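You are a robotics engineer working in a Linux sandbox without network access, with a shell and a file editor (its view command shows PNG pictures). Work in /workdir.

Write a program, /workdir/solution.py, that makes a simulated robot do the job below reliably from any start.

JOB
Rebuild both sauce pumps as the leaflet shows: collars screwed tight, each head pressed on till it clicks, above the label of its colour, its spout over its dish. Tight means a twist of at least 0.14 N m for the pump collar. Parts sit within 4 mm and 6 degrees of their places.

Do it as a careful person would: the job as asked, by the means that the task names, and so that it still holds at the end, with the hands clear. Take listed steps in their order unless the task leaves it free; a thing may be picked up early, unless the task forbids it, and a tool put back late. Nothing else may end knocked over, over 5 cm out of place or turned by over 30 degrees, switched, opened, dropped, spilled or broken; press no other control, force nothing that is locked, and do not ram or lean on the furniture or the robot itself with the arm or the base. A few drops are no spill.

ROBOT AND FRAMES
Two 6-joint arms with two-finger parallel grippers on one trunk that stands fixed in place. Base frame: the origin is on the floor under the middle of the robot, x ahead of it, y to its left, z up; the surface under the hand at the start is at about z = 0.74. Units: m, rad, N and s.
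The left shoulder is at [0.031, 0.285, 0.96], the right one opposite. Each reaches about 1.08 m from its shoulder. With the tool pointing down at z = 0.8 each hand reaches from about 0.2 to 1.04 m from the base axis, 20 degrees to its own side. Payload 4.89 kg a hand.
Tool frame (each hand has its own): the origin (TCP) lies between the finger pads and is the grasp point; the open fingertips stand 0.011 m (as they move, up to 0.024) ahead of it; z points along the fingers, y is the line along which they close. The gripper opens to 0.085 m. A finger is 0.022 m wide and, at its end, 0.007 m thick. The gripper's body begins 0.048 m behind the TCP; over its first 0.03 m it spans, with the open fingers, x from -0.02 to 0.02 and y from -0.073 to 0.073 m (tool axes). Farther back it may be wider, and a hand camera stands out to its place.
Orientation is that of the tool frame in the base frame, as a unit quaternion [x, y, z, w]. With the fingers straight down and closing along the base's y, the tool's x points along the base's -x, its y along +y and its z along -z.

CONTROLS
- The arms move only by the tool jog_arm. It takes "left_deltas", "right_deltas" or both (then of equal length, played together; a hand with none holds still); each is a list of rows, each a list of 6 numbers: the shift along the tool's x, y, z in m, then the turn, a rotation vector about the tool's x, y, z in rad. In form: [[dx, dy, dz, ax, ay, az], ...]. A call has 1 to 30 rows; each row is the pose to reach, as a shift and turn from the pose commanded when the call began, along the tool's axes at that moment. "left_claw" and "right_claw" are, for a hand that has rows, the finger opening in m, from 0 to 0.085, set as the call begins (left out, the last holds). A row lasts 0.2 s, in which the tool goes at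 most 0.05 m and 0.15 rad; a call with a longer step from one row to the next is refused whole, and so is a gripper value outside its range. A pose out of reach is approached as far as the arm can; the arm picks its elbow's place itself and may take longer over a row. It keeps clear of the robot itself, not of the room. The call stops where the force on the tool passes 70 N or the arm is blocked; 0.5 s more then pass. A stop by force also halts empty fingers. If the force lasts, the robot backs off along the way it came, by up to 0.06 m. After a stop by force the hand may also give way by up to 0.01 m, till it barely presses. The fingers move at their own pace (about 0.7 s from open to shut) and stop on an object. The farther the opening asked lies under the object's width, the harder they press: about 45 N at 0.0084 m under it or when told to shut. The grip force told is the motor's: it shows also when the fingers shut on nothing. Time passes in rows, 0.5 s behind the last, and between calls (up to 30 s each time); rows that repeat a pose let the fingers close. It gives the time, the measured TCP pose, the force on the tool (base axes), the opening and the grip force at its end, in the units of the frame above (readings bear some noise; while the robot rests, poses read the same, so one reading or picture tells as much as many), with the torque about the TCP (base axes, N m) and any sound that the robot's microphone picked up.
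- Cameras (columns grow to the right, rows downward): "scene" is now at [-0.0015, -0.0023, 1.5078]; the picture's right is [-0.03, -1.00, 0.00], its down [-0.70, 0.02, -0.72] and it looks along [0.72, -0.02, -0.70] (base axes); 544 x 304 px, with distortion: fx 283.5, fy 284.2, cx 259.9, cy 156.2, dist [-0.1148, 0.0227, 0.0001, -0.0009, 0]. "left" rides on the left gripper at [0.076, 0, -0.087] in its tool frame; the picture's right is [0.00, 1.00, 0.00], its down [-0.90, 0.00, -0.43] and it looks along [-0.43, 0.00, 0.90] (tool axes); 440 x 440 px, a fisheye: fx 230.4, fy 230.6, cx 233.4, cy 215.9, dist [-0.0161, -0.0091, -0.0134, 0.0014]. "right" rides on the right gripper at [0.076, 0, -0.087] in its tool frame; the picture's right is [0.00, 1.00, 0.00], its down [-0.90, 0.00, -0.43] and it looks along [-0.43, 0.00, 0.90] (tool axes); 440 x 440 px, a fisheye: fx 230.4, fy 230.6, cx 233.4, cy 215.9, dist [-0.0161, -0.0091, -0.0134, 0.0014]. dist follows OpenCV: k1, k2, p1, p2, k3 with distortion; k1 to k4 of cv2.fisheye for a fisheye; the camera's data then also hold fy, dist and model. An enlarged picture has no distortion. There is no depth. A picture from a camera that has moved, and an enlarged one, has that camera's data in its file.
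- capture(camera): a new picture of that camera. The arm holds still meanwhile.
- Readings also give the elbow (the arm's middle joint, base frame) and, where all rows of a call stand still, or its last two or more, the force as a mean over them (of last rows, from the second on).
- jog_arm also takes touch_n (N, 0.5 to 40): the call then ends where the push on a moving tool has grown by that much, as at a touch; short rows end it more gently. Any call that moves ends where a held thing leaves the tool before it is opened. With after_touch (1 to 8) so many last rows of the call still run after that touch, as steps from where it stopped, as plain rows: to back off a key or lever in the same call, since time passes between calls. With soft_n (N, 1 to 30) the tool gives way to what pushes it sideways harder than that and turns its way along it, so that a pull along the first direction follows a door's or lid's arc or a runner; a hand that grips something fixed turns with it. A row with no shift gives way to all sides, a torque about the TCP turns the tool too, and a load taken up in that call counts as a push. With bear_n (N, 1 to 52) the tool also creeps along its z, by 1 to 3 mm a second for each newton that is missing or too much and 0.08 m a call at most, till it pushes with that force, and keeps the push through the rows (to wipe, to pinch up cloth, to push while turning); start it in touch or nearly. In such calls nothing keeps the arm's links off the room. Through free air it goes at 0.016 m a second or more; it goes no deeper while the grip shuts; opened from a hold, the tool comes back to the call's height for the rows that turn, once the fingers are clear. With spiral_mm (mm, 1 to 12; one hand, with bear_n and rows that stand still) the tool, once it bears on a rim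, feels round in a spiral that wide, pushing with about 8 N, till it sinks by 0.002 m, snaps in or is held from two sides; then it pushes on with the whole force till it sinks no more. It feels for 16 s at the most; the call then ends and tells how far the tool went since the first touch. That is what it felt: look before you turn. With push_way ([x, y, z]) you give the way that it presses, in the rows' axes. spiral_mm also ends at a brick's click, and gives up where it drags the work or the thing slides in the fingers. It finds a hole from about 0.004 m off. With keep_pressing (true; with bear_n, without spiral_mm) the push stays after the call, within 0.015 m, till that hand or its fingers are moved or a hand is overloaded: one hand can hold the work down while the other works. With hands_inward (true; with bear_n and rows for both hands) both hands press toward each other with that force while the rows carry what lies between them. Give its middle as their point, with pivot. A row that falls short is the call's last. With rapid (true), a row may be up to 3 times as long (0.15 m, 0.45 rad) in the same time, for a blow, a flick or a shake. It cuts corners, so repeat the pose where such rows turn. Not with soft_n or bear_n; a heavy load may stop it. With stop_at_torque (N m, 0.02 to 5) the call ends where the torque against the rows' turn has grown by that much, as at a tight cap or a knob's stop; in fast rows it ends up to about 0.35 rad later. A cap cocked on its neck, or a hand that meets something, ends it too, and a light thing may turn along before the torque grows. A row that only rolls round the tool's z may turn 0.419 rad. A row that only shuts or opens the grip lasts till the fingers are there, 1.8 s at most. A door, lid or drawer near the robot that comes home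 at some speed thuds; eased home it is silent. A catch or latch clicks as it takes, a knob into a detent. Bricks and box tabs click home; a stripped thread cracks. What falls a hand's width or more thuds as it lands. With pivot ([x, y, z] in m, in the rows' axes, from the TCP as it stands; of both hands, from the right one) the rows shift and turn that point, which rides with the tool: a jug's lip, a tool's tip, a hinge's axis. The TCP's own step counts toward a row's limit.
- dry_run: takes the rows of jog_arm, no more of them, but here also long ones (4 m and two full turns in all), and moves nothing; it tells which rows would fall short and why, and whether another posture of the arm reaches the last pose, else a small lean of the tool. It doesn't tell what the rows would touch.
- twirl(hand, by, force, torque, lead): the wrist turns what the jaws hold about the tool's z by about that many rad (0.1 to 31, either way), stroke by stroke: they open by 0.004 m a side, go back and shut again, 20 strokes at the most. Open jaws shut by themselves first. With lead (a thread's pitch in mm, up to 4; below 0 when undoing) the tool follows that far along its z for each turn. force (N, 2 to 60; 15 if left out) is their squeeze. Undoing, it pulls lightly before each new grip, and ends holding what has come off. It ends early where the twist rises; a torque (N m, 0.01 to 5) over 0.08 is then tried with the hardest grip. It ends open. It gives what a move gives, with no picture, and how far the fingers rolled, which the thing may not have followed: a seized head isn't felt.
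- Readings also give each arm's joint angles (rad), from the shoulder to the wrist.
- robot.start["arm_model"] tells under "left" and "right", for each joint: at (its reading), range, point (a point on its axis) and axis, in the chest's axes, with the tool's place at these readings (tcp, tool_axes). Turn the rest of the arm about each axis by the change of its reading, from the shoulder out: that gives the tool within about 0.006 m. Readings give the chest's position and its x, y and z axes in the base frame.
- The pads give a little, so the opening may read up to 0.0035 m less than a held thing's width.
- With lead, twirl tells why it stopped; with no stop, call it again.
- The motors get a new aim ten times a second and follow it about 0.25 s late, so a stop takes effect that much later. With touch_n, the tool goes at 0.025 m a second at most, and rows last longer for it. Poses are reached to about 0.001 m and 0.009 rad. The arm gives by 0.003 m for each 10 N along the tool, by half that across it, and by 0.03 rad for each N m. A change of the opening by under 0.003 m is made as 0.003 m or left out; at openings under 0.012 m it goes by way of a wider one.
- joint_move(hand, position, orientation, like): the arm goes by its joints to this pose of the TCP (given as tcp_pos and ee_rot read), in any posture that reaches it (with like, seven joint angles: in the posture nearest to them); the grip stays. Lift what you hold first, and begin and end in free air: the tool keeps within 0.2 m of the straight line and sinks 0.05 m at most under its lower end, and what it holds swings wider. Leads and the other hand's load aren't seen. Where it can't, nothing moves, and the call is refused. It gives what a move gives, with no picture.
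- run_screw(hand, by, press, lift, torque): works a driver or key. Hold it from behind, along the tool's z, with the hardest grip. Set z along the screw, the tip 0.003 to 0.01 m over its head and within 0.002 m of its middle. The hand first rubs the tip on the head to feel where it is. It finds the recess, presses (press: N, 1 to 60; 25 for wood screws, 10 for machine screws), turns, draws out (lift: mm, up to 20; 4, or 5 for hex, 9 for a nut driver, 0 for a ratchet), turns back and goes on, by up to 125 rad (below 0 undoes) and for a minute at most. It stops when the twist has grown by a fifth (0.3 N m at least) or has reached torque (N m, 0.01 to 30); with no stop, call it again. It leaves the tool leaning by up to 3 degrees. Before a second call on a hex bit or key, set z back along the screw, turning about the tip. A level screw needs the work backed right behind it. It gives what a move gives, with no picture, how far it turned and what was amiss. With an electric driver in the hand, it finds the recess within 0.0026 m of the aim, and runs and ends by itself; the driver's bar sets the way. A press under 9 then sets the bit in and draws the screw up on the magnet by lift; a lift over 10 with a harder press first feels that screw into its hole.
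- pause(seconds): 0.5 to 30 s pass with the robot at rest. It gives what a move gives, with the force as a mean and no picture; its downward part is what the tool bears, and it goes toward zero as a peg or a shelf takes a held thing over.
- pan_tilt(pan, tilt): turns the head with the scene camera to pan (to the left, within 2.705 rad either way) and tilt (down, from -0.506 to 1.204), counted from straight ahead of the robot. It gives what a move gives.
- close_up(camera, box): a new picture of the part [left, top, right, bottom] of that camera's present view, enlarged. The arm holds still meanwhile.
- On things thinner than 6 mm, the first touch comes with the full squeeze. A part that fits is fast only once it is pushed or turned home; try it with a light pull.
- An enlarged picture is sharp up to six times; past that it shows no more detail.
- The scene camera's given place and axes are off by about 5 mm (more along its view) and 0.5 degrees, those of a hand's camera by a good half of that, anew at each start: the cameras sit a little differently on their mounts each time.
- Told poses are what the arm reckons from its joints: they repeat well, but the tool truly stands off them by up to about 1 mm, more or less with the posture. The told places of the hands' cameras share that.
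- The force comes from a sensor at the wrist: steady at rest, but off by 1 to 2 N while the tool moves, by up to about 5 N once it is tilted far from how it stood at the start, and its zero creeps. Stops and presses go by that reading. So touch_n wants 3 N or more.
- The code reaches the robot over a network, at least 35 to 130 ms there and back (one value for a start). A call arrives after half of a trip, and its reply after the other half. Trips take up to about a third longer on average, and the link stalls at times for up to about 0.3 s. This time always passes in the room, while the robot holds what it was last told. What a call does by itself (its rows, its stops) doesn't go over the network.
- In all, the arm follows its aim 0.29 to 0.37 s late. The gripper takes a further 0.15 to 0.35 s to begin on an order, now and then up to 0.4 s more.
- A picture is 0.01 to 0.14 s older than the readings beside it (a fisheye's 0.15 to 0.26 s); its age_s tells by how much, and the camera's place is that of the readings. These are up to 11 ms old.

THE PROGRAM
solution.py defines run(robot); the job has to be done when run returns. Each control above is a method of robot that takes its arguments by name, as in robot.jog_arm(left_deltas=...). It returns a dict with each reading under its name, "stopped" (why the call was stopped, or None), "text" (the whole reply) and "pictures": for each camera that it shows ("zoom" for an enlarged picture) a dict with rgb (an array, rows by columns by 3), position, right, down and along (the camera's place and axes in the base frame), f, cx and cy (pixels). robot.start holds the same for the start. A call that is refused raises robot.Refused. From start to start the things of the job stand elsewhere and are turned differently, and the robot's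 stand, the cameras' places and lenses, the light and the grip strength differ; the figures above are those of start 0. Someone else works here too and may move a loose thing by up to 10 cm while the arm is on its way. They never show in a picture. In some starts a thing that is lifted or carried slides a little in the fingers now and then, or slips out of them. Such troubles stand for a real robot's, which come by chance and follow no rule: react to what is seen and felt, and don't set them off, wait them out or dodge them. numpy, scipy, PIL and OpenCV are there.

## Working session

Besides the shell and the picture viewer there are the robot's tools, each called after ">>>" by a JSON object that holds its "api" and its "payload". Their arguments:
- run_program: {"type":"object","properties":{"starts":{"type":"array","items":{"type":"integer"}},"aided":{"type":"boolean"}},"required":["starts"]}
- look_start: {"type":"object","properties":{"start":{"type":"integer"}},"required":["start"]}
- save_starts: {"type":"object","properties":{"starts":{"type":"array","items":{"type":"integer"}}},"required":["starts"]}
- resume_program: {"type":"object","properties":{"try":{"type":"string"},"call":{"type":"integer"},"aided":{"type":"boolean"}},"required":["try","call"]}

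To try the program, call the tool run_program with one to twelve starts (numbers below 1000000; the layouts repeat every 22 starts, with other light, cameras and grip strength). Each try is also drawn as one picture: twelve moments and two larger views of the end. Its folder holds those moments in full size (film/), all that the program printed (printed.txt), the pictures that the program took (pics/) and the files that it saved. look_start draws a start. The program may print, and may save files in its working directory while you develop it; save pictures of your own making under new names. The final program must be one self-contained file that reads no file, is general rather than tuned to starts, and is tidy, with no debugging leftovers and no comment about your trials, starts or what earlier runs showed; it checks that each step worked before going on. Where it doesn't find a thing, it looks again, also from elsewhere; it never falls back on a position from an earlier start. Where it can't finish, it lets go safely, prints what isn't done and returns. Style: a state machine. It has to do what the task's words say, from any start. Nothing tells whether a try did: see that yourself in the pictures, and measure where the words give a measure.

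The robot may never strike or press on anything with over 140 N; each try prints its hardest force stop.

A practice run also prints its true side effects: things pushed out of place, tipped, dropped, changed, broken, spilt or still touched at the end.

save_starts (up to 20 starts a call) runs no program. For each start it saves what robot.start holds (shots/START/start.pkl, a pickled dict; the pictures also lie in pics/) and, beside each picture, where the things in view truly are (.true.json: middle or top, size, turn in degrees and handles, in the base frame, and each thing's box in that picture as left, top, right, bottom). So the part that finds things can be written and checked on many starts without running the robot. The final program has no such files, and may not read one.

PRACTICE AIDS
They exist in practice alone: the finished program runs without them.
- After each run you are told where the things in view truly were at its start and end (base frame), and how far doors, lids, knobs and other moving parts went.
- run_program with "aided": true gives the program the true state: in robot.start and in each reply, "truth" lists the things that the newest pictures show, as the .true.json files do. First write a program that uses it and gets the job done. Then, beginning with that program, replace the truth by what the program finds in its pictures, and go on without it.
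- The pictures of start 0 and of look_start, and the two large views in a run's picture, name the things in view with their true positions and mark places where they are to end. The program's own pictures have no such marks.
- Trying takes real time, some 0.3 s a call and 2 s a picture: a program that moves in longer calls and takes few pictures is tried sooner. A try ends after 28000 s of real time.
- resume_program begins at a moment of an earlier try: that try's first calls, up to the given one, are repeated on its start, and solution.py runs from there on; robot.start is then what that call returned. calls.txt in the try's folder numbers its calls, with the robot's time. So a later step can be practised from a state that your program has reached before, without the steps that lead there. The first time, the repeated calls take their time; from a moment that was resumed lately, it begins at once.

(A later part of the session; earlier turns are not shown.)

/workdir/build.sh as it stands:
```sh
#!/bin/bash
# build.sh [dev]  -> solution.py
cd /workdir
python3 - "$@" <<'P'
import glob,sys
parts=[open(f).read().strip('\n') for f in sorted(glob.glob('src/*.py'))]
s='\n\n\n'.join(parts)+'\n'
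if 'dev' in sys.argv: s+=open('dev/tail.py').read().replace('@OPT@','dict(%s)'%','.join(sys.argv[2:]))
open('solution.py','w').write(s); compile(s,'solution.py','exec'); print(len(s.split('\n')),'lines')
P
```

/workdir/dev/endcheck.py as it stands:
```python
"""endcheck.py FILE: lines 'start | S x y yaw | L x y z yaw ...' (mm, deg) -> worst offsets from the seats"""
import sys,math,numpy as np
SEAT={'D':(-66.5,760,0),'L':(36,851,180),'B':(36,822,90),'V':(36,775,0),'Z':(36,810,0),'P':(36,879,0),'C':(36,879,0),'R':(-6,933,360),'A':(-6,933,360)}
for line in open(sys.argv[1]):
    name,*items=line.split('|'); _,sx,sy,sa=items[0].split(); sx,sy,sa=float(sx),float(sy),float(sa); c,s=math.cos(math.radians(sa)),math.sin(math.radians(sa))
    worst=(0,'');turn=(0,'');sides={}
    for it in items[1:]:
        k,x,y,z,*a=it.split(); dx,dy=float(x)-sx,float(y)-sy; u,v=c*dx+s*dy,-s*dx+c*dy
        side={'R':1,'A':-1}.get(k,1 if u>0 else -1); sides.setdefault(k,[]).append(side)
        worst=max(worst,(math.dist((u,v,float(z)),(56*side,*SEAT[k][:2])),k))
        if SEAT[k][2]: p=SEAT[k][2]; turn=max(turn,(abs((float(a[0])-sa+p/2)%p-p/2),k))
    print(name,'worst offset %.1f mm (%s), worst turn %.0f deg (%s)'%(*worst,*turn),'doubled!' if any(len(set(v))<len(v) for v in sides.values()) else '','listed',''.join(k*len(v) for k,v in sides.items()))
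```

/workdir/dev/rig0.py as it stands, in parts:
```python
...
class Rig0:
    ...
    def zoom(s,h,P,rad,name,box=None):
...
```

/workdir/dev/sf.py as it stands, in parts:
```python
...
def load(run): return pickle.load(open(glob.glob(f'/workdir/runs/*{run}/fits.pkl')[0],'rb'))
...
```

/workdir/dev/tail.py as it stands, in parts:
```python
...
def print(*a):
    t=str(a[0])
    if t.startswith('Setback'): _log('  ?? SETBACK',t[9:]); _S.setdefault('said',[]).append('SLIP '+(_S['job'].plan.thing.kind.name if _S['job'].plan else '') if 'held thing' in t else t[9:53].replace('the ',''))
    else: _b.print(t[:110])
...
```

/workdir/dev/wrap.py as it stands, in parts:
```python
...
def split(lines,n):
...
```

```bash
cd /workdir && cat > dev/end030.txt <<'E'
87|S 848 170 -99|L 893 219 851 -100|B 893 220 822 -11|Z 874 110 810|P 894 219 879|D 774 126 760|L 875 109 851 80|B 875 110 822 -101|V 876 109 775|P 875 110 879|D 791 234 760|C 875 110 879|A 852 226 933 -99|C 893 220 879|R 834 116 933 -98
109|S 842 171 -99|L 887 220 851 -100|B 887 221 822 -13|Z 887 220 810|P 887 220 879|D 786 236 760|L 869 109 851 80|B 868 110 822 -101|V 868 111 775|P 868 111 879|D 768 126 760|C 868 110 879|A 846 227 932 -99|C 887 221 879|R 827 118 933 -100
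131|S 847 169 -99|L 892 218 851 -101|B 893 218 822 -102|Z 892 218 810|P 875 107 879|D 791 235 760|L 874 108 851 79|B 874 107 822 -102|V 874 107 775|P 892 218 879|D 773 125 760|C 874 107 879|A 851 225 932 -99|C 893 218 879|R 833 114 932 -100
24|S 793 85 83|L 751 33 851 82|B 764 144 822 -7|Z 764 144 810|P 764 144 879|D 865 132 760|L 764 145 851 82|B 751 34 822 -96|V 752 34 775|Z 750 34 810|P 751 34 879|D 853 22 760|C 751 34 879|A 792 29 933 83|C 764 144 879|R 805 139 934 83
31|S 820 140 90|L 784 84 851 89|B 784 84 822 -1|Z 784 84 810|P 784 84 879|D 886 85 760|L 783 196 851 -91|B 783 196 822 88|V 784 85 775|P 783 197 879|D 885 196 760|C 784 84 879|A 826 83 933 90|C 783 196 879|R 825 197 933 90
33|S 805 -111 -89|L 842 -166 851 90|B 842 -53 822 0|Z 843 -53 810|P 842 -166 879|D 739 -167 760|L 841 -54 851 -90|B 842 -166 822 90|V 841 -53 775|Z 842 -166 810|P 841 -53 879|D 738 -56 760|C 842 -53 879|A 798 -55 931 -88|C 842 -166 879|R 799 -167 932 -89
64|S 802 -123 85|L 771 -64 851 -96|B 771 -64 822 84|Z 770 -63 810|P 771 -64 879|D 873 -74 760|L 760 -175 851 -96|B 760 -176 822 173|Z 759 -177 810|P 759 -176 880|D 862 -185 760|C 771 -64 879|A 803 -180 932 84|C 760 -176 879|R 812 -68 934 84
86|S 801 -123 84|L 770 -64 851 -97|B 770 -64 822 85|V 769 -64 775|Z 770 -62 810|P 770 -64 879|D 873 -74 760|L 759 -175 851 -97|B 759 -175 822 172|V 759 -175 775|Z 759 -175 810|P 759 -175 879|D 862 -185 760|C 770 -64 879|A 802 -179 931 85|C 759 -175 879
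E
python3 dev/endcheck.py dev/end030.txt; python3 dev/bores.py '030_*'; for s in 87 131; do echo == $s; cat runs/030_start$s/printed.txt; done; head -5 runs/030_start87/calls.txt | cut -c1-300
```

```text
87 worst offset 1.8 mm (P), worst turn 2 deg (B)  listed LLBBZPPDDVCCAR
109 worst offset 1.6 mm (A), worst turn 4 deg (B)  listed LLBBZPPDDVCCAR
131 worst offset 1.8 mm (C), worst turn 3 deg (B)  listed LLBBZPPDDVCCAR
24 worst offset 1.6 mm (V), worst turn 1 deg (L)  listed LLBBZZPPDDVCCAR
31 worst offset 1.5 mm (D), worst turn 2 deg (B)  listed LLBBZPPDDVCCAR
33 worst offset 3.3 mm (Z), worst turn 1 deg (L)  listed LLBBZZPPDDVCCAR
64 worst offset 2.6 mm (Z), worst turn 2 deg (B)  listed LLBBZZPPDDCCAR
86 worst offset 2.2 mm (A), worst turn 2 deg (B)  listed LLBBVVZZPPDDCCA
== 87
Setback: the left arm fell short of its goal.
Setback: the left arm fell short of its goal.
Setback: the collar is not where it was.
Both pumps are rebuilt.
== 131
Setback: the barrel does not go down.
Setback: the barrel does not go down.
Both pumps are rebuilt.
1 1.7 s jog_arm
2 1.8 s close_up
3 1.9 s close_up
4 2.1 s close_up
5 2.2 s close_up
```

View /workdir/pics/m.png

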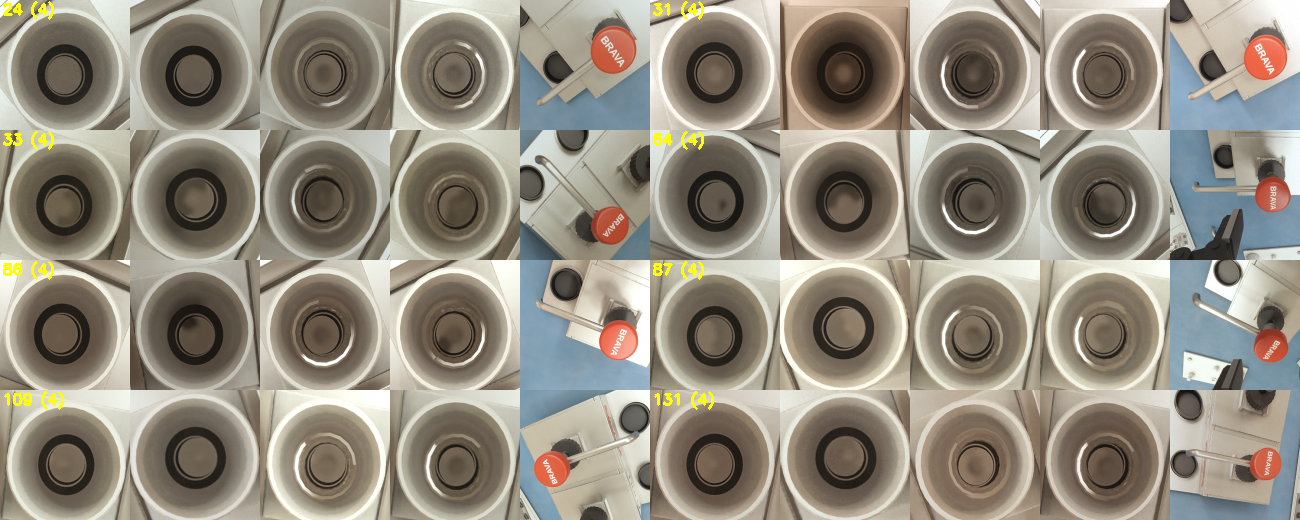

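```bash
cd /workdir && ./build.sh dev && sed -n 345,600p src/i_job.py
```

```text
2384 lines
        for eye in place(stand.pose, [(x, y, 0.34) for y in (-0.16, -0.12, -0.09) for x in (0, 0.06, -0.06)]):
            view = self.look_from(eye, stand.centre(), stand.skin(), hands)
            if view:
                fit = locate(stand, [view], self.world.things, 4 * MM)
                if fit.match < GOOD_MATCH:
                    raise Trouble("the stand is not where it was")
                self.world.move_stand(fit.pose)
                redness = {side: np.median(view.sample(view.image, points[None])[0] @ (1, -1, 0))
                           for side, points in labels.items()}
                if abs(redness[1] - redness[-1]) > 0.3:
                    for seat in (seat for seat in self.world.seats if seat.step == HEAD_STEP):
                        seat.kind = KINDS["red head" if redness[seat.side] > redness[-seat.side] else "cream head"]
                    self.labels_read = True
                    return State.CHOOSE
        raise Trouble("the labels cannot be read")

    def approach(self):
        """Stop short of the thing and measure its place from there."""
        plan, hand = self.plan, self.hand
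        if hand.width > plan.grasp.opening + 3 * MM:
            hand.set_opening(plan.grasp.opening)
        self.travel(hand, backed(plan.thing.pose @ plan.grasp.tool))
        if hand.width < plan.grasp.opening - 2 * MM:
            hand.set_opening(plan.grasp.opening)
        fallen = plan.thing.kind in self.world.fallen and plan.thing in self.world.loose()
        found = self.find_again(plan.thing, fallen=fallen)
        if plan.thing is self.world.stand:
            self.world.move_stand(found)
        plan.thing.pose = found
        if self.planner.picker(plan.thing).cost(plan.hand, plan.grasp) == math.inf:
            return State.CHOOSE
        if distance(hand.tool, backed(found @ plan.grasp.tool)) > 0.015:
            self.route(hand, backed(found @ plan.grasp.tool))
        return State.GRIP

    def spout_error(self):
        return wrap(heading(self.world.stand.pose) - heading(self.plan.thing.pose))

    def grip(self):
        """Feel down to the thing and close the fingers on it, no further than a firm grip needs."""
        plan, hand = self.plan, self.hand
        tool = plan.thing.pose @ plan.grasp.tool
        if hand.feel(backed(tool), tool) and length(hand.tool[:3, 3] - tool[:3, 3]) > 2 * MM:
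            hand.move(backed(hand.tool, 0.03))
            return self.again(State.APPROACH, 1, f"the fingers meet something near the {plan.thing.kind.name}")
        if plan.seat and plan.seat.part and plan.thing.kind.name == "collar":
            return State.TIGHTEN
        hand.set_opening(max(0.0, plan.grasp.width - PINCH))
        self.check_grip()
        if plan.thing is self.world.stand:
            return State.SLIDE
        if plan.seat and plan.seat.part:
            return State.TURN
        self.taken = plan.grasp
        self.take_grasp(plan.grasp)
        hand.move(self.planner.lift_off(hand.name, hand.tool, hand.body(), self.cloud()))
        return State.CARRY

    def slide(self):
        """Pull the stand along the table, and on by as much as the arm gives."""
        hand, stand = self.hand, self.world.stand
        start, shift = hand.tool, (self.plan.goal[:3, 3] - stand.pose[:3, 3]) * (1, 1, 0)
        jog({hand: hand.path([pose(shift + 5 * MM * unit(shift)) @ start], 0.008)})
        self.world.move_stand(hand.tool @ inverse(start) @ stand.pose)
        self.let_go()
        hand.move(backed(hand.tool))
        return State.SURVEY

    def carry(self):
        """Bring the part near its goal and look at the seat."""
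        self.check_grip()
        self.sights = []
        if self.plan.seat:
            self.sight()
        return State.AIM

    def sight(self):
        hand = self.hand
        for _ in range(3):
            tool, points = self.sight_pose()
            self.travel(hand, tool)
            self.check_grip()
            self.sights.append(hand.look(points))
            self.sights[-1].blockers += hand.load.moved(hand.tool)
            if self.measure_guide():
                return
        raise Trouble(f"the place for the {self.plan.seat} is not to be seen")

    def aim(self):
        """Hold the part over its goal and measure how it sits in the fingers."""
        hand = self.hand
        self.travel(hand, self.hover())
        self.check_grip()
        points = place(self.held_pose(), self.plan.thing.shape.skin)
        view = hand.look(np.vstack([points, self.guide()[1][:3, 3]]) if self.plan.seat else points)
        if not self.measure_grasp(view) and self.plan.seat and self.plan.seat.fastens():
            raise Trouble(f"the {self.plan.thing.kind.name} sits askew in the fingers")
        if self.plan.seat:
            view.blockers += hand.load.moved(hand.tool)
            self.sights = self.sights[:1] + [view]
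            self.measure_guide()
        if hand.is_at(self.hover()):
            return State.INSERT
        return self.again(State.AIM, 4, "the part does not stay put in the fingers")

    def insert(self):
        """Lower the part until it rests, giving way to what pushes it aside."""
        plan, hand = self.plan, self.hand
        seat, rest = plan.seat, plan.goal[2, 3]
        height = let_go_height(seat, plan.goal, plan.goal @ plan.grasp.tool, plan.grasp.width) if seat else rest
        depth = height - 4 * MM if height == rest else height
        corners = [self.hover(), at_height(plan.goal, depth) @ plan.grasp.tool]
        across = unit(hand.tool[:3, 1] * (1, 1, 0))
        before, nudges = hand.force, iter(NUDGES @ np.array([np.cross(UP, across), across]))
        for _ in range(len(NUDGES) + 1):
            hand.feel(*corners)
            self.check_grip()
            if self.held_pose()[2, 3] < height + (2.2 * MM if seat else 6 * MM):
                return State.PRESS if seat and seat.step == HEAD_STEP else State.RELEASE
            push = (hand.force - before) * (1, 1, 0)
            aside = pose(unit(push) * 0.7 * MM if length(push) > 1.0 else next(nudges, (0, 0, 0)))
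            raised = lift(2 * MM) @ hand.tool
            corners = [raised, aside @ raised, aside @ lift(depth - self.held_pose()[2, 3]) @ hand.tool]
        if self.is_threaded():
            return State.PRESS if seat.step == HEAD_STEP else State.RELEASE
        hand.move(at_height(hand.tool, self.hover()[2, 3]))
        return self.again(State.CARRY, 2, f"the {plan.thing.kind.name} does not go down")

    def press(self):
        """Push the head down its rod, harder by stages, until it clicks."""
        hand, seat = self.hand, self.plan.seat
        rest, down = hand.force[2], -hand.tool[2, :3] * (0.67, 0.67, 1.0)

        def push(force):
            goal = hand.tool @ pose(down * ARM_GIVE * (force + rest - hand.force[2]))
            return jog({hand: hand.path([goal], 2 * MM)})["text"]

        for force in PRESS_FORCES:
            if "snap" in push(force) or self.held_pose()[2, 3] < seat.home + MM:
                push(PRESS_FORCES[0])
                break
        push(1.0)
        return State.RELEASE

    def turn(self):
        """Turn a head that is on its rod until the spout is over the dish."""
        self.hand.move(turned_about(self.plan.thing.pose[:3, 3], turn_z(self.spout_error())) @ self.hand.tool)
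        return State.PRESS

    def tighten(self):
        """Screw the collar down until it takes the twist; back it off if it binds too early."""
        hand, seat = self.hand, self.plan.seat
        if seat.fastened:
            hand.read(self.robot.twirl(hand=hand.name, by=-3.0, force=30.0, lead=-THREAD_PITCH_MM))
        seat.fastened = False
        for _ in range(3):
            if not seat.fastened:
                reply = self.robot.twirl(hand=hand.name, by=18.0, force=15.0, torque=COLLAR_TORQUE,
                                         lead=THREAD_PITCH_MM)
                hand.read(reply)
                seat.fastened = "torque asked" in (reply["stopped"] or "")
        self.slipped = not seat.fastened
        if seat.fastened:
            seat.part.pose = at_height(seat.part.pose, seat.home)
        hand.move(backed(hand.tool))
        return State.INSPECT

    def release(self):
        plan, hand = self.plan, self.hand
        self.slipped = not self.grips()
        falls = plan.thing.kind.name in IN_BORE or self.slipped
        plan.thing.pose = at_height(self.held_pose(), plan.goal[2, 3]) if falls else self.held_pose()
        if plan.seat:
            plan.seat.part = plan.thing
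        self.let_go()
        hand.move(backed(hand.tool))
        if is_upright(plan.goal):
            return State.INSPECT
        self.world.fallen.add(plan.thing.kind)
        return State.SURVEY

    def inspect(self):
        """See that the part has stayed where it was put, and whether it is home."""
        part, seat = self.plan.thing, self.plan.seat
        if seat is None:
            part.pose = self.find_again(part)
            return State.CHOOSE
        seat.part = None
        if part.kind.name in IN_BORE:
            if not self.shows_in_bore(seat):
                self.world.fallen.add(part.kind)
                raise Trouble(f"the {seat} is not in the barrel")
            seat.done = True
        else:
            try:
                landings = self.world.landings(seat) if self.slipped else ()
                part.pose = self.find_again(part, seat.height - seat.home, self.slipped, landings)
            except Trouble:
                self.world.fallen.add(part.kind)
                raise
            if not self.world.sits_in(part, seat):
                return self.setback(f"the {seat} sits askew")
            seat.done = (part.pose[2, 3] < seat.home + 4.5 * MM and (seat.step != COLLAR_STEP or seat.fastened)
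                         and (seat.step != HEAD_STEP or abs(self.spout_error()) < 0.052))
        seat.part = part
        if seat.done:
            self.troubles, self.moves = 0, 0
        return State.CHOOSE if seat.done or part is not self.fastening else self.setback(f"the {seat} is not home")

    def shows_in_bore(self, seat):
        """Look down the barrel. Its floor is black; the ball lights up the middle, and the spring hides the rest."""
        mouth = seat.guide.part.pose @ lift(MOUTHS["barrel"][0])
        hands = sorted(self.hands.values(), key=lambda hand: hand is not self.hand)
        view = self.look_from(mouth[:3, 3] + 0.13 * UP, mouth[:3, 3], mouth[None, :3, 3], hands)
        if view is None:
            raise Trouble("there is no view down the barrel")
        floor = pose((*mouth[:2, 3], TABLE + 45 * MM))
        middle, ring = (np.median(view.sample(view.image, place(floor, circle(radius, 0, 32)[None, :, :3])))
                        for radius in (4, 11))
        return (middle - ring > 0.35) == (seat.kind.name == "ball")

    def recover(self):
        """Empty the hand safely, then look at everything anew or give up."""
        if self.plan:
            plan, hand = self.plan, self.hand
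            hand.read(self.robot.pause(seconds=1.0))
            if self.taken and self.grips() and not self.is_threaded():
                self.tries[State.RECOVER] += 1
                if self.tries[State.RECOVER] <= 2:
                    self.tries = Counter({State.RECOVER: self.tries[State.RECOVER]})
                    held = Picker([plan.grasp], lambda name, _: 0.0 if name == plan.hand else math.inf)
                    elsewhere = self.planner.to_table(plan.thing, held) if self.tries[State.RECOVER] > 1 else None
                    self.plan = elsewhere or plan._replace(goal=plan.thing.pose, seat=None)
                    return State.CARRY
                hand.feel(lift(TABLE - hand.body().moved(hand.tool).bottom()) @ hand.tool, force=4.0)
            if self.taken:
                self.world.fallen.add(plan.thing.kind)
                if plan.seat and length((self.held_pose() - plan.goal)[:2, 3]) < 0.01:
                    return State.RELEASE
            self.let_go()
            self.plan = None
            if hand.body().moved(hand.tool).gap(self.cloud(), 0.02) < 0.02:
                hand.move(backed(hand.tool))
        if self.troubles > MOST_TROUBLES:
            return State.FINISH
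        return State.SURVEY if self.calibrated else State.CALIBRATE

    def finish(self):
        for hand in self.hands.values():
            self.park(hand)
        return State.DONE


def run(robot):
    Job(robot).run()
```

>>> {"api": "run_program", "payload": {"starts": [87,131,109,24], "aided": true}}

```text
start 87: the program ran to its end; ended at 1086 s after 474 calls; force stops 0; side effects: none; picture: runs/031_start87/film.png
truly, at the start (base frame, m): twin pump stand middle [0.902, 0.14, 0.792], turned -99.0 degrees; pump lid middle [0.732, 0.379, 0.753], turned -71.0 degrees; pump barrel middle [0.739, 0.491, 0.809], turned 41.0 degrees; valve ball middle [0.74, 0.15, 0.748], turned -55.0 degrees; pump spring middle [0.917, 0.373, 0.765], turned 179.0 degrees; pump piston middle [0.605, 0.315, 0.784], turned 163.0 degrees; drip dish middle [0.614, 0.232, 0.748], turned 36.0 degrees; pump lid middle [0.891, -0.079, 0.753], turned -171.0 degrees; pump barrel middle [0.627, -0.26, 0.801], turned 161.0 degrees; valve ball middle [0.781, -0.304, 0.748], turned 54.0 degrees; pump spring middle [0.659, -0.318, 0.765], turned 126.0 degrees; pump piston middle [0.627, -0.099, 0.785], turned -111.0 degrees; drip dish middle [0.722, 0.082, 0.748], turned 28.0 degrees; pump collar middle [1.011, 0.514, 0.748], turned 165.0 degrees; cream pump head middle [1.007, 0.564, 0.769], turned 5.0 degrees; pump collar middle [0.681, -0.038, 0.748], turned 27.0 degrees
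truly, at the end (base frame, m): twin pump stand middle [0.848, 0.168, 0.792], turned -100.0 degrees; pump lid middle [0.894, 0.218, 0.851], turned -101.0 degrees; pump barrel middle [0.894, 0.218, 0.822], turned -10.0 degrees; pump spring middle [0.894, 0.218, 0.81], turned 163.0 degrees; pump piston middle [0.876, 0.107, 0.879], turned 150.0 degrees; drip dish middle [0.773, 0.125, 0.76], turned 56.0 degrees; pump lid middle [0.875, 0.107, 0.851], turned 79.0 degrees; pump barrel middle [0.875, 0.108, 0.822], turned -13.0 degrees; valve ball middle [0.875, 0.107, 0.775], turned 23.0 degrees; pump piston middle [0.895, 0.218, 0.879], turned -93.0 degrees; drip dish middle [0.793, 0.234, 0.76], turned 19.0 degrees; pump collar middle [0.875, 0.108, 0.879], turned -28.0 degrees; cream pump head middle [0.853, 0.225, 0.932], turned -100.0 degrees; pump collar middle [0.894, 0.218, 0.879], turned -103.0 degrees; red pump head middle [0.834, 0.114, 0.932], turned -99.0 degrees
Both pumps are rebuilt.
SLIP barrel
sim 1086 s, real 1354 s, 474 calls, 172 pics

start 131: the program ran to its end; ended at 1220 s after 568 calls; force stops 0; side effects: none; picture: runs/031_start131/film.png
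truly, at the start (base frame, m): twin pump stand middle [0.902, 0.14, 0.792], turned -99.0 degrees; pump lid middle [0.732, 0.38, 0.753], turned -71.0 degrees; pump barrel middle [0.739, 0.492, 0.809], turned 41.0 degrees; valve ball middle [0.74, 0.151, 0.748], turned -55.0 degrees; pump spring middle [0.917, 0.374, 0.765], turned 179.0 degrees; pump piston middle [0.604, 0.315, 0.784], turned 163.0 degrees; drip dish middle [0.614, 0.232, 0.748], turned 36.0 degrees; pump lid middle [0.891, -0.079, 0.753], turned -171.0 degrees; pump barrel middle [0.627, -0.26, 0.801], turned 161.0 degrees; valve ball middle [0.781, -0.304, 0.748], turned 54.0 degrees; pump spring middle [0.66, -0.317, 0.765], turned 126.0 degrees; pump piston middle [0.627, -0.099, 0.785], turned -111.0 degrees; drip dish middle [0.722, 0.083, 0.748], turned 28.0 degrees; pump collar middle [1.011, 0.514, 0.748], turned 165.0 degrees; cream pump head middle [1.007, 0.564, 0.769], turned 5.0 degrees; pump collar middle [0.681, -0.037, 0.748], turned 27.0 degrees
truly, at the end (base frame, m): twin pump stand middle [0.848, 0.17, 0.792], turned -99.0 degrees; pump lid middle [0.892, 0.219, 0.851], turned -100.0 degrees; pump barrel middle [0.875, 0.109, 0.822], turned -101.0 degrees; pump spring middle [0.893, 0.219, 0.81], turned -124.0 degrees; pump piston middle [0.876, 0.109, 0.879], turned 152.0 degrees; drip dish middle [0.774, 0.126, 0.76], turned 57.0 degrees; pump lid middle [0.875, 0.109, 0.851], turned 80.0 degrees; pump barrel middle [0.893, 0.219, 0.822], turned -99.0 degrees; valve ball middle [0.875, 0.109, 0.775], turned 74.0 degrees; pump piston middle [0.893, 0.219, 0.879], turned -69.0 degrees; drip dish middle [0.792, 0.236, 0.76], turned 4.0 degrees; pump collar middle [0.875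, 0.109, 0.879], turned 19.0 degrees; cream pump head middle [0.851, 0.225, 0.932], turned -99.0 degrees; pump collar middle [0.893, 0.219, 0.879], turned -161.0 degrees; red pump head middle [0.834, 0.116, 0.933], turned -99.0 degrees
Both pumps are rebuilt.
there is no way to fit dish of left ; SLIP barrel
sim 1220 s, real 1515 s, 568 calls, 219 pics

start 109: the program ran to its end; ended at 1160 s after 518 calls; force stops 0; side effects: none; picture: runs/031_start109/film.png
truly, at the start (base frame, m): twin pump stand middle [0.902, 0.14, 0.792], turned -99.0 degrees; pump lid middle [0.732, 0.379, 0.753], turned -71.0 degrees; pump barrel middle [0.739, 0.491, 0.809], turned 41.0 degrees; valve ball middle [0.74, 0.15, 0.748], turned -55.0 degrees; pump spring middle [0.917, 0.373, 0.765], turned 179.0 degrees; pump piston middle [0.605, 0.315, 0.784], turned 163.0 degrees; drip dish middle [0.614, 0.232, 0.748], turned 36.0 degrees; pump lid middle [0.891, -0.079, 0.753], turned -171.0 degrees; pump barrel middle [0.627, -0.26, 0.801], turned 161.0 degrees; valve ball middle [0.781, -0.304, 0.748], turned 54.0 degrees; pump spring middle [0.659, -0.318, 0.765], turned 126.0 degrees; pump piston middle [0.627, -0.099, 0.785], turned -111.0 degrees; drip dish middle [0.722, 0.082, 0.748], turned 28.0 degrees; pump collar middle [1.011, 0.514, 0.748], turned 165.0 degrees; cream pump head middle [1.007, 0.564, 0.769], turned 5.0 degrees; pump collar middle [0.681, -0.038, 0.748], turned 27.0 degrees
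truly, at the end (base frame, m): twin pump stand middle [0.84, 0.17, 0.792], turned -99.0 degrees; pump lid middle [0.885, 0.219, 0.851], turned -101.0 degrees; pump barrel middle [0.886, 0.219, 0.822], turned -11.0 degrees; pump spring middle [0.885, 0.22, 0.81], turned -146.0 degrees; pump piston middle [0.866, 0.108, 0.879], turned 151.0 degrees; drip dish middle [0.784, 0.236, 0.76], turned -9.0 degrees; pump lid middle [0.867, 0.109, 0.851], turned 79.0 degrees; pump barrel middle [0.866, 0.108, 0.822], turned -100.0 degrees; valve ball middle [0.867, 0.108, 0.775], turned 95.0 degrees; pump piston middle [0.886, 0.219, 0.879], turned -122.0 degrees; drip dish middle [0.765, 0.126, 0.76], turned 4.0 degrees; pump collar middle [0.866, 0.108, 0.879], turned -40.0 degrees; cream pump head middle [0.845, 0.226, 0.932], turned -99.0 degrees; pump collar middle [0.886, 0.219, 0.879], turned -119.0 degrees; red pump head middle [0.824, 0.115, 0.932], turned -99.0 degrees
Both pumps are rebuilt.
SLIP spring
sim 1160 s, real 1425 s, 518 calls, 191 pics

start 24: the program ran to its end; ended at 1553 s after 688 calls; force stops 0; side effects: none; picture: runs/031_start24/film.png
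truly, at the start (base frame, m): twin pump stand middle [0.878, 0.039, 0.792], turned 85.0 degrees; pump lid middle [0.849, 0.256, 0.753], turned -89.0 degrees; pump barrel middle [1.018, 0.355, 0.801], turned -37.0 degrees; valve ball middle [0.679, 0.186, 0.748], turned -158.0 degrees; pump spring middle [0.674, 0.312, 0.751], turned 149.0 degrees; pump piston middle [1.01, 0.198, 0.784], turned 115.0 degrees; drip dish middle [0.697, 0.132, 0.748], turned -4.0 degrees; pump lid middle [0.936, -0.188, 0.753], turned 31.0 degrees; pump barrel middle [0.898, -0.423, 0.801], turned -17.0 degrees; valve ball middle [0.74, -0.157, 0.748], turned 72.0 degrees; pump spring middle [0.631, -0.177, 0.765], turned 73.0 degrees; pump piston middle [0.972, -0.328, 0.785], turned 91.0 degrees; drip dish middle [0.811, -0.151, 0.748], turned 178.0 degrees; pump collar middle [0.672, 0.259, 0.748], turned -151.0 degrees; cream pump head middle [0.738, 0.511, 0.763], turned 120.0 degrees; pump collar middle [0.651, -0.041, 0.748], turned -131.0 degrees
truly, at the end (base frame, m): twin pump stand middle [0.8, 0.03, 0.792], turned 85.0 degrees; pump lid middle [0.759, -0.023, 0.851], turned 84.0 degrees; pump barrel middle [0.769, 0.088, 0.822], turned -6.0 degrees; pump spring middle [0.77, 0.088, 0.81], turned -25.0 degrees; pump piston middle [0.769, 0.088, 0.879], turned 91.0 degrees; drip dish middle [0.871, 0.08, 0.76], turned 7.0 degrees; pump lid middle [0.769, 0.089, 0.851], turned 84.0 degrees; pump barrel middle [0.759, -0.023, 0.822], turned -96.0 degrees; valve ball middle [0.759, -0.023, 0.775], turned 61.0 degrees; pump spring middle [0.758, -0.024, 0.81], turned 66.0 degrees; pump piston middle [0.759, -0.023, 0.879], turned 105.0 degrees; drip dish middle [0.861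, -0.032, 0.76], turned -158.0 degrees; pump collar middle [0.759, -0.023, 0.879], turned 22.0 degrees; cream pump head middle [0.8, -0.028, 0.934], turned 84.0 degrees; pump collar middle [0.769, 0.088, 0.879], turned 14.0 degrees; red pump head middle [0.811, 0.084, 0.933], turned 84.0 degrees
Both pumps are rebuilt.
dish is not where it was.; SLIP dish; SLIP red head
sim 1553 s, real 1747 s, 688 calls, 272 pics
```

```bash
cd /workdir && ./build.sh && md5sum solution.py bak/solution_v2.py && for s in 87 131 109 24; do echo "== $s"; grep -n "TROUBLE\|SETBACK\|SLIP\|MAKE_ROOM\|heard" runs/031_start$s/log.txt | cut -c1-230 | head -30; done
```

```text
2260 lines
0dcbb682521c8fb7610d9504fa627234  solution.py
0dcbb682521c8fb7610d9504fa627234  bak/solution_v2.py
== 87
223:      #172 291s jog_a l n28  [856.3 35.3 1006.1] F [0.0 -0.6 -0.1] T [0.09 -0.02 -0.02] w19.6/0 stopped in row 19 (left hand): the held thing left the tool; ['heard: thud']
224:  !! TROUBLE Trouble('the left arm was stopped: stopped in row 19 (left hand): the held thing left the tool; the commanded pose is now the measured one')
225:  ?? SETBACK the left arm was stopped: stopped in row 19 (left hand): the held thing left the tool; the commanded pose is now the measured one.
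316:      #237 442s jog_a l n1 {'left_claw': 0.028} [894.0 217.7 908.8] F [-0.1 -0.4 0.3] T [0.05 -0.03 -0.02] w28.0/0  ['heard: thud']
664:      #382 909s jog_a l n6  [894.8 218.1 963.8] F [-1.9 0.6 31.8] T [0.01 0.17 -0.02] w39.2/31  ['heard: snap']
793:      #465 1071s jog_a l n6  [875.3 108.9 962.2] F [-2.5 0.2 24.9] T [0.12 0.20 -0.02] w39.6/37  ['heard: snap']
== 131
9:MAKE_ROOM 18s (real 54) 
10:  !! TROUBLE Trouble('there is no way to fit the dish of the left pump')
11:  ?? SETBACK there is no way to fit the dish of the left pump.
215:      #205 331s jog_a l n16  [816.5 338.1 1008.6] F [-0.2 -0.1 0.4] T [0.01 -0.04 0.01] w20.5/0 stopped in row 9 (left hand): the held thing left the tool;  ['heard: thud']
216:  !! TROUBLE Trouble('the left arm was stopped: stopped in row 9 (left hand): the held thing left the tool; the commanded pose is now the measured one')
217:  ?? SETBACK the left arm was stopped: stopped in row 9 (left hand): the held thing left the tool; the commanded pose is now the measured one.
359:      #329 592s jog_a l n1 {'left_claw': 0.028} [893.2 218.5 909.9] F [-0.4 -0.6 -0.4] T [0.10 -0.05 0.02] w28.1/0  ['heard: thud']
385:      #345 628s jog_a r n1 {'right_claw': 0.028} [871.3 107.0 911.5] F [0.4 1.1 -0.3] T [-0.11 0.02 -0.03] w28.1/0  ['heard: thud']
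720:      #477 1047s jog_a l n6  [892.9 218.1 964.5] F [-2.6 0.9 30.8] T [-0.01 0.01 0.01] w39.6/31  ['heard: snap']
850:      #560 1207s jog_a l n6  [874.5 112.1 970.3] F [-3.0 2.3 20.3] T [0.13 0.10 0.03] w38.0/33  ['heard: snap']
== 109
275:      #222 382s jog_a l n1 {'left_claw': 0.028} [885.8 218.6 909.2] F [0.1 0.4 0.2] T [-0.08 0.02 -0.02] w28.4/0  ['heard: thud']
301:      #238 417s jog_a r n1 {'right_claw': 0.028} [867.1 107.4 911.5] F [1.3 -0.7 0.6] T [0.09 0.20 0.05] w27.5/0  ['heard: thud']
386:  !! TROUBLE Trouble('the left arm was stopped: stopped in row 15 (left hand): the held thing left the tool; the commanded pose is now the measured one')
387:  ?? SETBACK the left arm was stopped: stopped in row 15 (left hand): the held thing left the tool; the commanded pose is now the measured one.
782:      #427 984s jog_a l n6  [885.8 218.7 964.5] F [-3.1 1.2 33.1] T [-0.10 0.20 0.01] w39.2/48  ['heard: snap']
911:      #510 1147s jog_a l n6  [865.7 108.6 963.3] F [-2.7 2.8 20.4] T [0.00 0.02 0.00] w39.6/48  ['heard: snap']
== 24
20:  !! TROUBLE Trouble('the dish is not where it was')
21:  ?? SETBACK the dish is not where it was.
84:  !! TROUBLE Trouble('the right arm was stopped: stopped in row 14 (right hand): the held thing left the tool; the commanded pose is now the measured one')
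85:  ?? SETBACK the right arm was stopped: stopped in row 14 (right hand): the held thing left the tool; the commanded pose is now the measured one.
269:      #256 464s jog_a r n1 {'right_claw': 0.028} [759.0 -22.8 909.2] F [0.6 1.0 0.6] T [-0.14 0.07 0.01] w27.5/0  ['heard: thud']
295:      #272 501s jog_a l n1 {'left_claw': 0.028} [772.4 88.0 910.2] F [0.3 1.0 0.0] T [-0.14 0.03 -0.05] w28.1/0  ['heard: thud']
652:  !! TROUBLE Trouble('the left arm was stopped: stopped in row 9 (left hand): the held thing left the tool; the commanded pose is now the measured one')
653:  ?? SETBACK the left arm was stopped: stopped in row 9 (left hand): the held thing left the tool; the commanded pose is now the measured one.
689:      #487 1124s jog_a l n6  [759.4 -24.4 963.5] F [-1.7 0.3 34.0] T [0.03 0.16 -0.01] w39.7/45  ['heard: snap']
902:      #680 1540s jog_a l n6  [770.9 87.0 963.5] F [-2.1 0.8 21.8] T [0.04 0.13 -0.02] w39.7/36  ['heard: snap']
```

```bash
cd /workdir && cat src/h_rig.py
```

```text
# ---------------------------------------------------------------------------------------------
# Moving and looking
# ---------------------------------------------------------------------------------------------

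class Trouble(Exception):
    """A step did not work out."""


class Hand:
    """One arm with its gripper and camera. The load is what it holds, in the tool frame."""

    def __init__(self, robot, name):
        self.robot, self.name, self.side = robot, name, 1 if name == "left" else -1
        self.arm = Arm(robot.start["arm_model"][name], np.array(robot.start["chest position"]))
        self.lens = robot.start["pictures"][name]
        self.read(robot.start)
        self.mount = inverse(self.tool) @ camera_pose(self.lens)
        self.told_mounts = [self.mount]
        self.load = NOTHING

    def read(self, reply):
        self.tool = pose(reply[f"{self.name}_tcp_pos"], Rotation.from_quat(reply[f"{self.name}_ee_rot"]).as_rotvec())
        self.force = np.array(reply[f"{self.name}_contact_force"])
        self.width, self.squeeze = reply[f"{self.name}_grip_width"], reply[f"{self.name}_gripper_force"]

    def fingers(self):
        return fingers(round(max(self.width, 0.0), 3))

    def body(self):
        return gripper(round(max(self.width, 0.0), 3)) + CAMERA_BODY + self.load

    def is_at(self, goal):
        error = inverse(self.tool) @ goal
        return length(error[:3, 3]) < 4 * MM and length(rotation_vector(error)) < 0.03

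    def path(self, corners, step=0.044, turn=0.135):
        """Rows through the corners. Sharp ones and the last are repeated, so that the arm does not cut them."""
        stops, poses = [self.tool, *corners], []
        legs = unit(np.diff([stop[:3, 3] for stop in stops + stops[-1:]], axis=0))
        for start, goal, leg, next_leg in zip(stops, corners, legs, legs[1:]):
            poses += self.arm.line(start, goal, step, turn) + [goal] * bool(leg @ next_leg < 0.85)
        return poses

    def move(self, *corners):
        """Move through free air."""
        for way in (corners, corners[-1:]):
            stopped = jog({self: self.path(way) + [way[-1]]})["stopped"]
            if stopped:
                raise Trouble(f"the {self.name} arm was stopped: {stopped}")
            if self.is_at(corners[-1]):
                return
        raise Trouble(f"the {self.name} arm fell short of its goal")

    def feel(self, *corners, force=6.0):
        """Move slowly; True if something is touched on the way."""
        return bool(jog({self: self.path(corners, 0.01, 0.05)}, touch_n=force)["stopped"])

    def set_opening(self, opening):
        return jog({self: [self.tool]}, **{f"{self.name}_claw": min(opening, WIDE_OPEN)})

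    def picture(self, points, margin):
        """An enlarged picture of the points with a margin round them."""
        seen = local(self.tool @ self.mount, points)
        angles = np.arctan2(length(seen[:, :2]), seen[:, 2])[:, None] * unit(seen[:, :2])
        pixels = np.clip(self.lens["f"] * angles + (self.lens["cx"], self.lens["cy"]), 0, 440)
        half = np.ptp(pixels, axis=0).max() / 2 + self.lens["f"] * math.atan(margin / length(seen).mean())
        half = min(max(half, 37), 170)
        middle = np.clip((pixels.min(axis=0) + pixels.max(axis=0)) / 2, half, 440 - half)
        window = [*(middle - half).tolist(), *(middle + half).tolist()]
        picture = self.robot.close_up(camera=self.name, box=window)["pictures"]["zoom"]
        self.told_mounts.append(inverse(self.tool) @ camera_pose(picture))
        self.tool = camera_pose(picture) @ inverse(np.mean(self.told_mounts, axis=0))
        return picture

    def look(self, points, margin=10 * MM):
        picture = self.picture(points, margin)
        return View(picture, self.tool @ self.mount, self.fingers().moved(self.tool))


def camera_pose(picture):
    return rigid(frame(picture["position"], picture["right"], picture["down"], picture["along"]))


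def jog(paths, **options):
    """Take each hand through its list of poses, until the lists end or the robot stops."""
    count = max(len(path) for path in paths.values())
    for first in range(0, count, 30):
        rows = {}
        for hand, path in paths.items():
            steps = [inverse(hand.tool) @ at for at in (path + path[-1:] * count)[first:min(count, first + 30)]]
            rows[f"{hand.name}_deltas"] = [[*step[:3, 3].tolist(), *rotation_vector(step).tolist()] for step in steps]
        reply = hand.robot.jog_arm(**rows, **options)
        for hand in paths:
            hand.read(reply)
        if reply["stopped"]:
            break
    return reply


def park_pose(hand):
    return pose((0.45, 0.62 * hand.side, 1.12)) @ POINTING_DOWN


def survey_stops(hand, round_number):
    """Points on the table and the tool poses that look at them; each round uses other places."""
    dx, dy = 0.03 * math.sin(2.2 * round_number), 0.05 * math.sin(1.3 * round_number)
    across = np.array([0.27, 0.09, -0.09, -0.27]) + 0.35 * hand.side + dy
    stops = []
    for x, distance, slant, row in ((0.69, 0.39, 0.175, across), (0.99, 0.44, 0.52, across[::-1])):
        for y in row:
            target = np.array([x + dx, y, TABLE])
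            tool = turn_y(CAMERA_PITCH - slant - 0.26) @ POINTING_DOWN
            eye = target + distance * np.array([-math.sin(slant), 0, math.cos(slant)])
            stops.append((target, pose(eye - place(tool, CAMERA[:3, 3])) @ tool))
    return stops
```

```bash
cd /workdir && python3 - <<'E'
import json,glob,numpy as np,itertools
for run,lo,hi in (('030_start131',0,10**9),('030_start87',0,10**9)):
    calls=[l.split() for l in open(f'runs/{run}/calls.txt')]
    print(run,[ (c[0],c[1]) for c in calls if c[3]=='pause'])
    js=sorted(glob.glob(f'runs/{run}/pics/*zoom.json'))
    print(len(js),sum(c[3]=='close_up' for c in calls),js[:3],js[-2:])
E
cat runs/030_start131/pics/$(ls runs/030_start131/pics | grep zoom.json | head -1)
```

```text
030_start131 [('195', '321.1'), ('243', '416.6')]
167 167 ['runs/030_start131/pics/002_zoom.json', 'runs/030_start131/pics/003_zoom.json', 'runs/030_start131/pics/004_zoom.json'] ['runs/030_start131/pics/574_zoom.json', 'runs/030_start131/pics/576_zoom.json']
030_start87 [('250', '483.3'), ('253', '495.9'), ('296', '573.6')]
173 173 ['runs/030_start87/pics/002_zoom.json', 'runs/030_start87/pics/003_zoom.json', 'runs/030_start87/pics/004_zoom.json'] ['runs/030_start87/pics/528_zoom.json', 'runs/030_start87/pics/531_zoom.json']
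{"position": [0.6226, 0.441, 1.123], "right": [0.0011, 1.0, -0.0025], "down": [0.9054, 0.0, 0.4246], "along": [0.4246, -0.0028, -0.9054], "f": 413.5, "cx": -54.7, "cy": 9.2, "age_s": 0.193}
```

```bash
cd /workdir && cat > dev/seq.py <<'E'
"""seq.py RUN first last: the calls in a range, and the pictures taken in it as one sheet"""
import json,glob,sys,numpy as np,cv2
run,lo,hi=sys.argv[1],int(sys.argv[2]),int(sys.argv[3])
calls=[l.split() for l in open(f'/workdir/runs/{run}/calls.txt')]
js=iter(sorted(glob.glob(f'/workdir/runs/{run}/pics/*zoom.json'),key=lambda f:int(f.split('/')[-1].split('_')[0])))
ims=[]; out=[]
for c in calls:
    j=next(js) if c[3]=='close_up' else None
    if lo<=int(c[0])<=hi:
        out.append(f'{c[0]}:{c[3][:3]}@{c[1]}'+(str((np.array(json.load(open(j))["position"])*1000).round().astype(int).tolist()) if j else ''))
        if j:
            im=cv2.resize(cv2.imread(j[:-4]+'png'),(300,300),interpolation=cv2.INTER_AREA); cv2.putText(im,c[0],(3,18),0,.6,(0,255,255),2); ims.append(im)
print(' '.join(out))
ims=ims[:20]; ims+=[ims[0]*0]*(-len(ims)%5)
cv2.imwrite(sys.argv[4] if len(sys.argv)>4 else '/workdir/pics/m.png',np.vstack([np.hstack(ims[i:i+5]) for i in range(0,len(ims),5)]))
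E
python3 dev/seq.py 030_start131 140 200 pics/m.png; echo; python3 dev/seq.py 030_start87 238 298 pics/m2.png
```

```text
140:jog@215.3 141:jog@216.6 142:jog@217.9 143:jog@227.7 144:clo@227.7[830, 207, 958] 145:jog@229.2 146:clo@229.3[891, 207, 947] 147:jog@231.7 148:jog@233.0 149:jog@234.4 150:clo@234.5[895, 225, 975] 151:jog@236.3 152:jog@241.2 153:clo@241.3[683, 442, 1007] 154:jog@244.6 155:jog@246.1 156:jog@247.4 157:jog@252.7 158:clo@252.8[818, 202, 1094] 159:jog@254.1 160:clo@254.2[819, 231, 1084] 161:jog@260.0 162:jog@261.9 163:jog@263.8 164:jog@265.9 165:jog@267.8 166:jog@269.8 167:jog@271.8 168:jog@273.5 169:jog@274.8 170:clo@274.9[820, 200, 1094] 171:jog@276.2 172:clo@276.3[817, 231, 1084] 173:jog@282.1 174:jog@284.1 175:jog@286.1 176:jog@288.1 177:jog@290.0 178:jog@292.0 179:jog@293.9 180:jog@295.6 181:jog@297.1 182:clo@297.2[819, 200, 1094] 183:jog@298.5 184:clo@298.6[818, 231, 1084] 185:jog@300.1 186:clo@300.1[821, 232, 1085] 187:jog@306.0 188:jog@307.9 189:jog@309.9 190:jog@311.9 191:jog@313.8 192:jog@315.8 193:jog@317.8 194:jog@319.5 195:pau@321.1 196:jog@327.1 197:clo@327.2[685, 445, 980] 198:jog@329.7 199:jog@330.9 200:jog@332.4

238:jog@455.7 239:clo@455.9[891, 219, 1016] 240:jog@457.5 241:jog@462.8 242:clo@463.0[561, -60, 961] 243:jog@466.3 244:jog@467.9 245:jog@469.4 246:jog@478.7 247:clo@478.8[818, 203, 1107] 248:jog@480.4 249:jog@481.7 250:pau@483.3 251:jog@492.9 252:jog@494.2 253:pau@495.9 254:jog@500.3 255:jog@501.6 256:clo@501.7[578, 75, 934] 257:jog@503.1 258:clo@503.2[590, 72, 960] 259:jog@505.6 260:jog@507.1 261:jog@508.7 262:clo@508.8[595, 70, 988] 263:jog@511.8 264:clo@511.9[530, 314, 962] 265:jog@515.2 266:jog@516.5 267:jog@518.1 268:jog@525.9 269:clo@526.1[820, 201, 1107] 270:jog@527.6 271:clo@527.8[819, 232, 1068] 272:jog@531.8 273:jog@533.1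 274:jog@534.6 275:clo@534.8[820, 232, 1058] 276:jog@538.7 277:clo@538.9[586, 93, 963] 278:jog@542.2 279:jog@543.7 280:jog@545.0 281:jog@553.0 282:clo@553.1[802, 152, 1107] 283:jog@554.6 284:clo@554.8[802, 122, 1068] 285:jog@558.8 286:jog@560.1 287:jog@561.7 288:clo@561.8[802, 122, 1057] 289:jog@566.0 290:jog@567.5 291:clo@567.6[617, 1, 902] 292:jog@569.4 293:clo@569.5[603, -47, 975] 294:jog@571.8 295:clo@571.9[674, 45, 973] 296:pau@573.6 297:jog@574.5 298:jog@579.2
```

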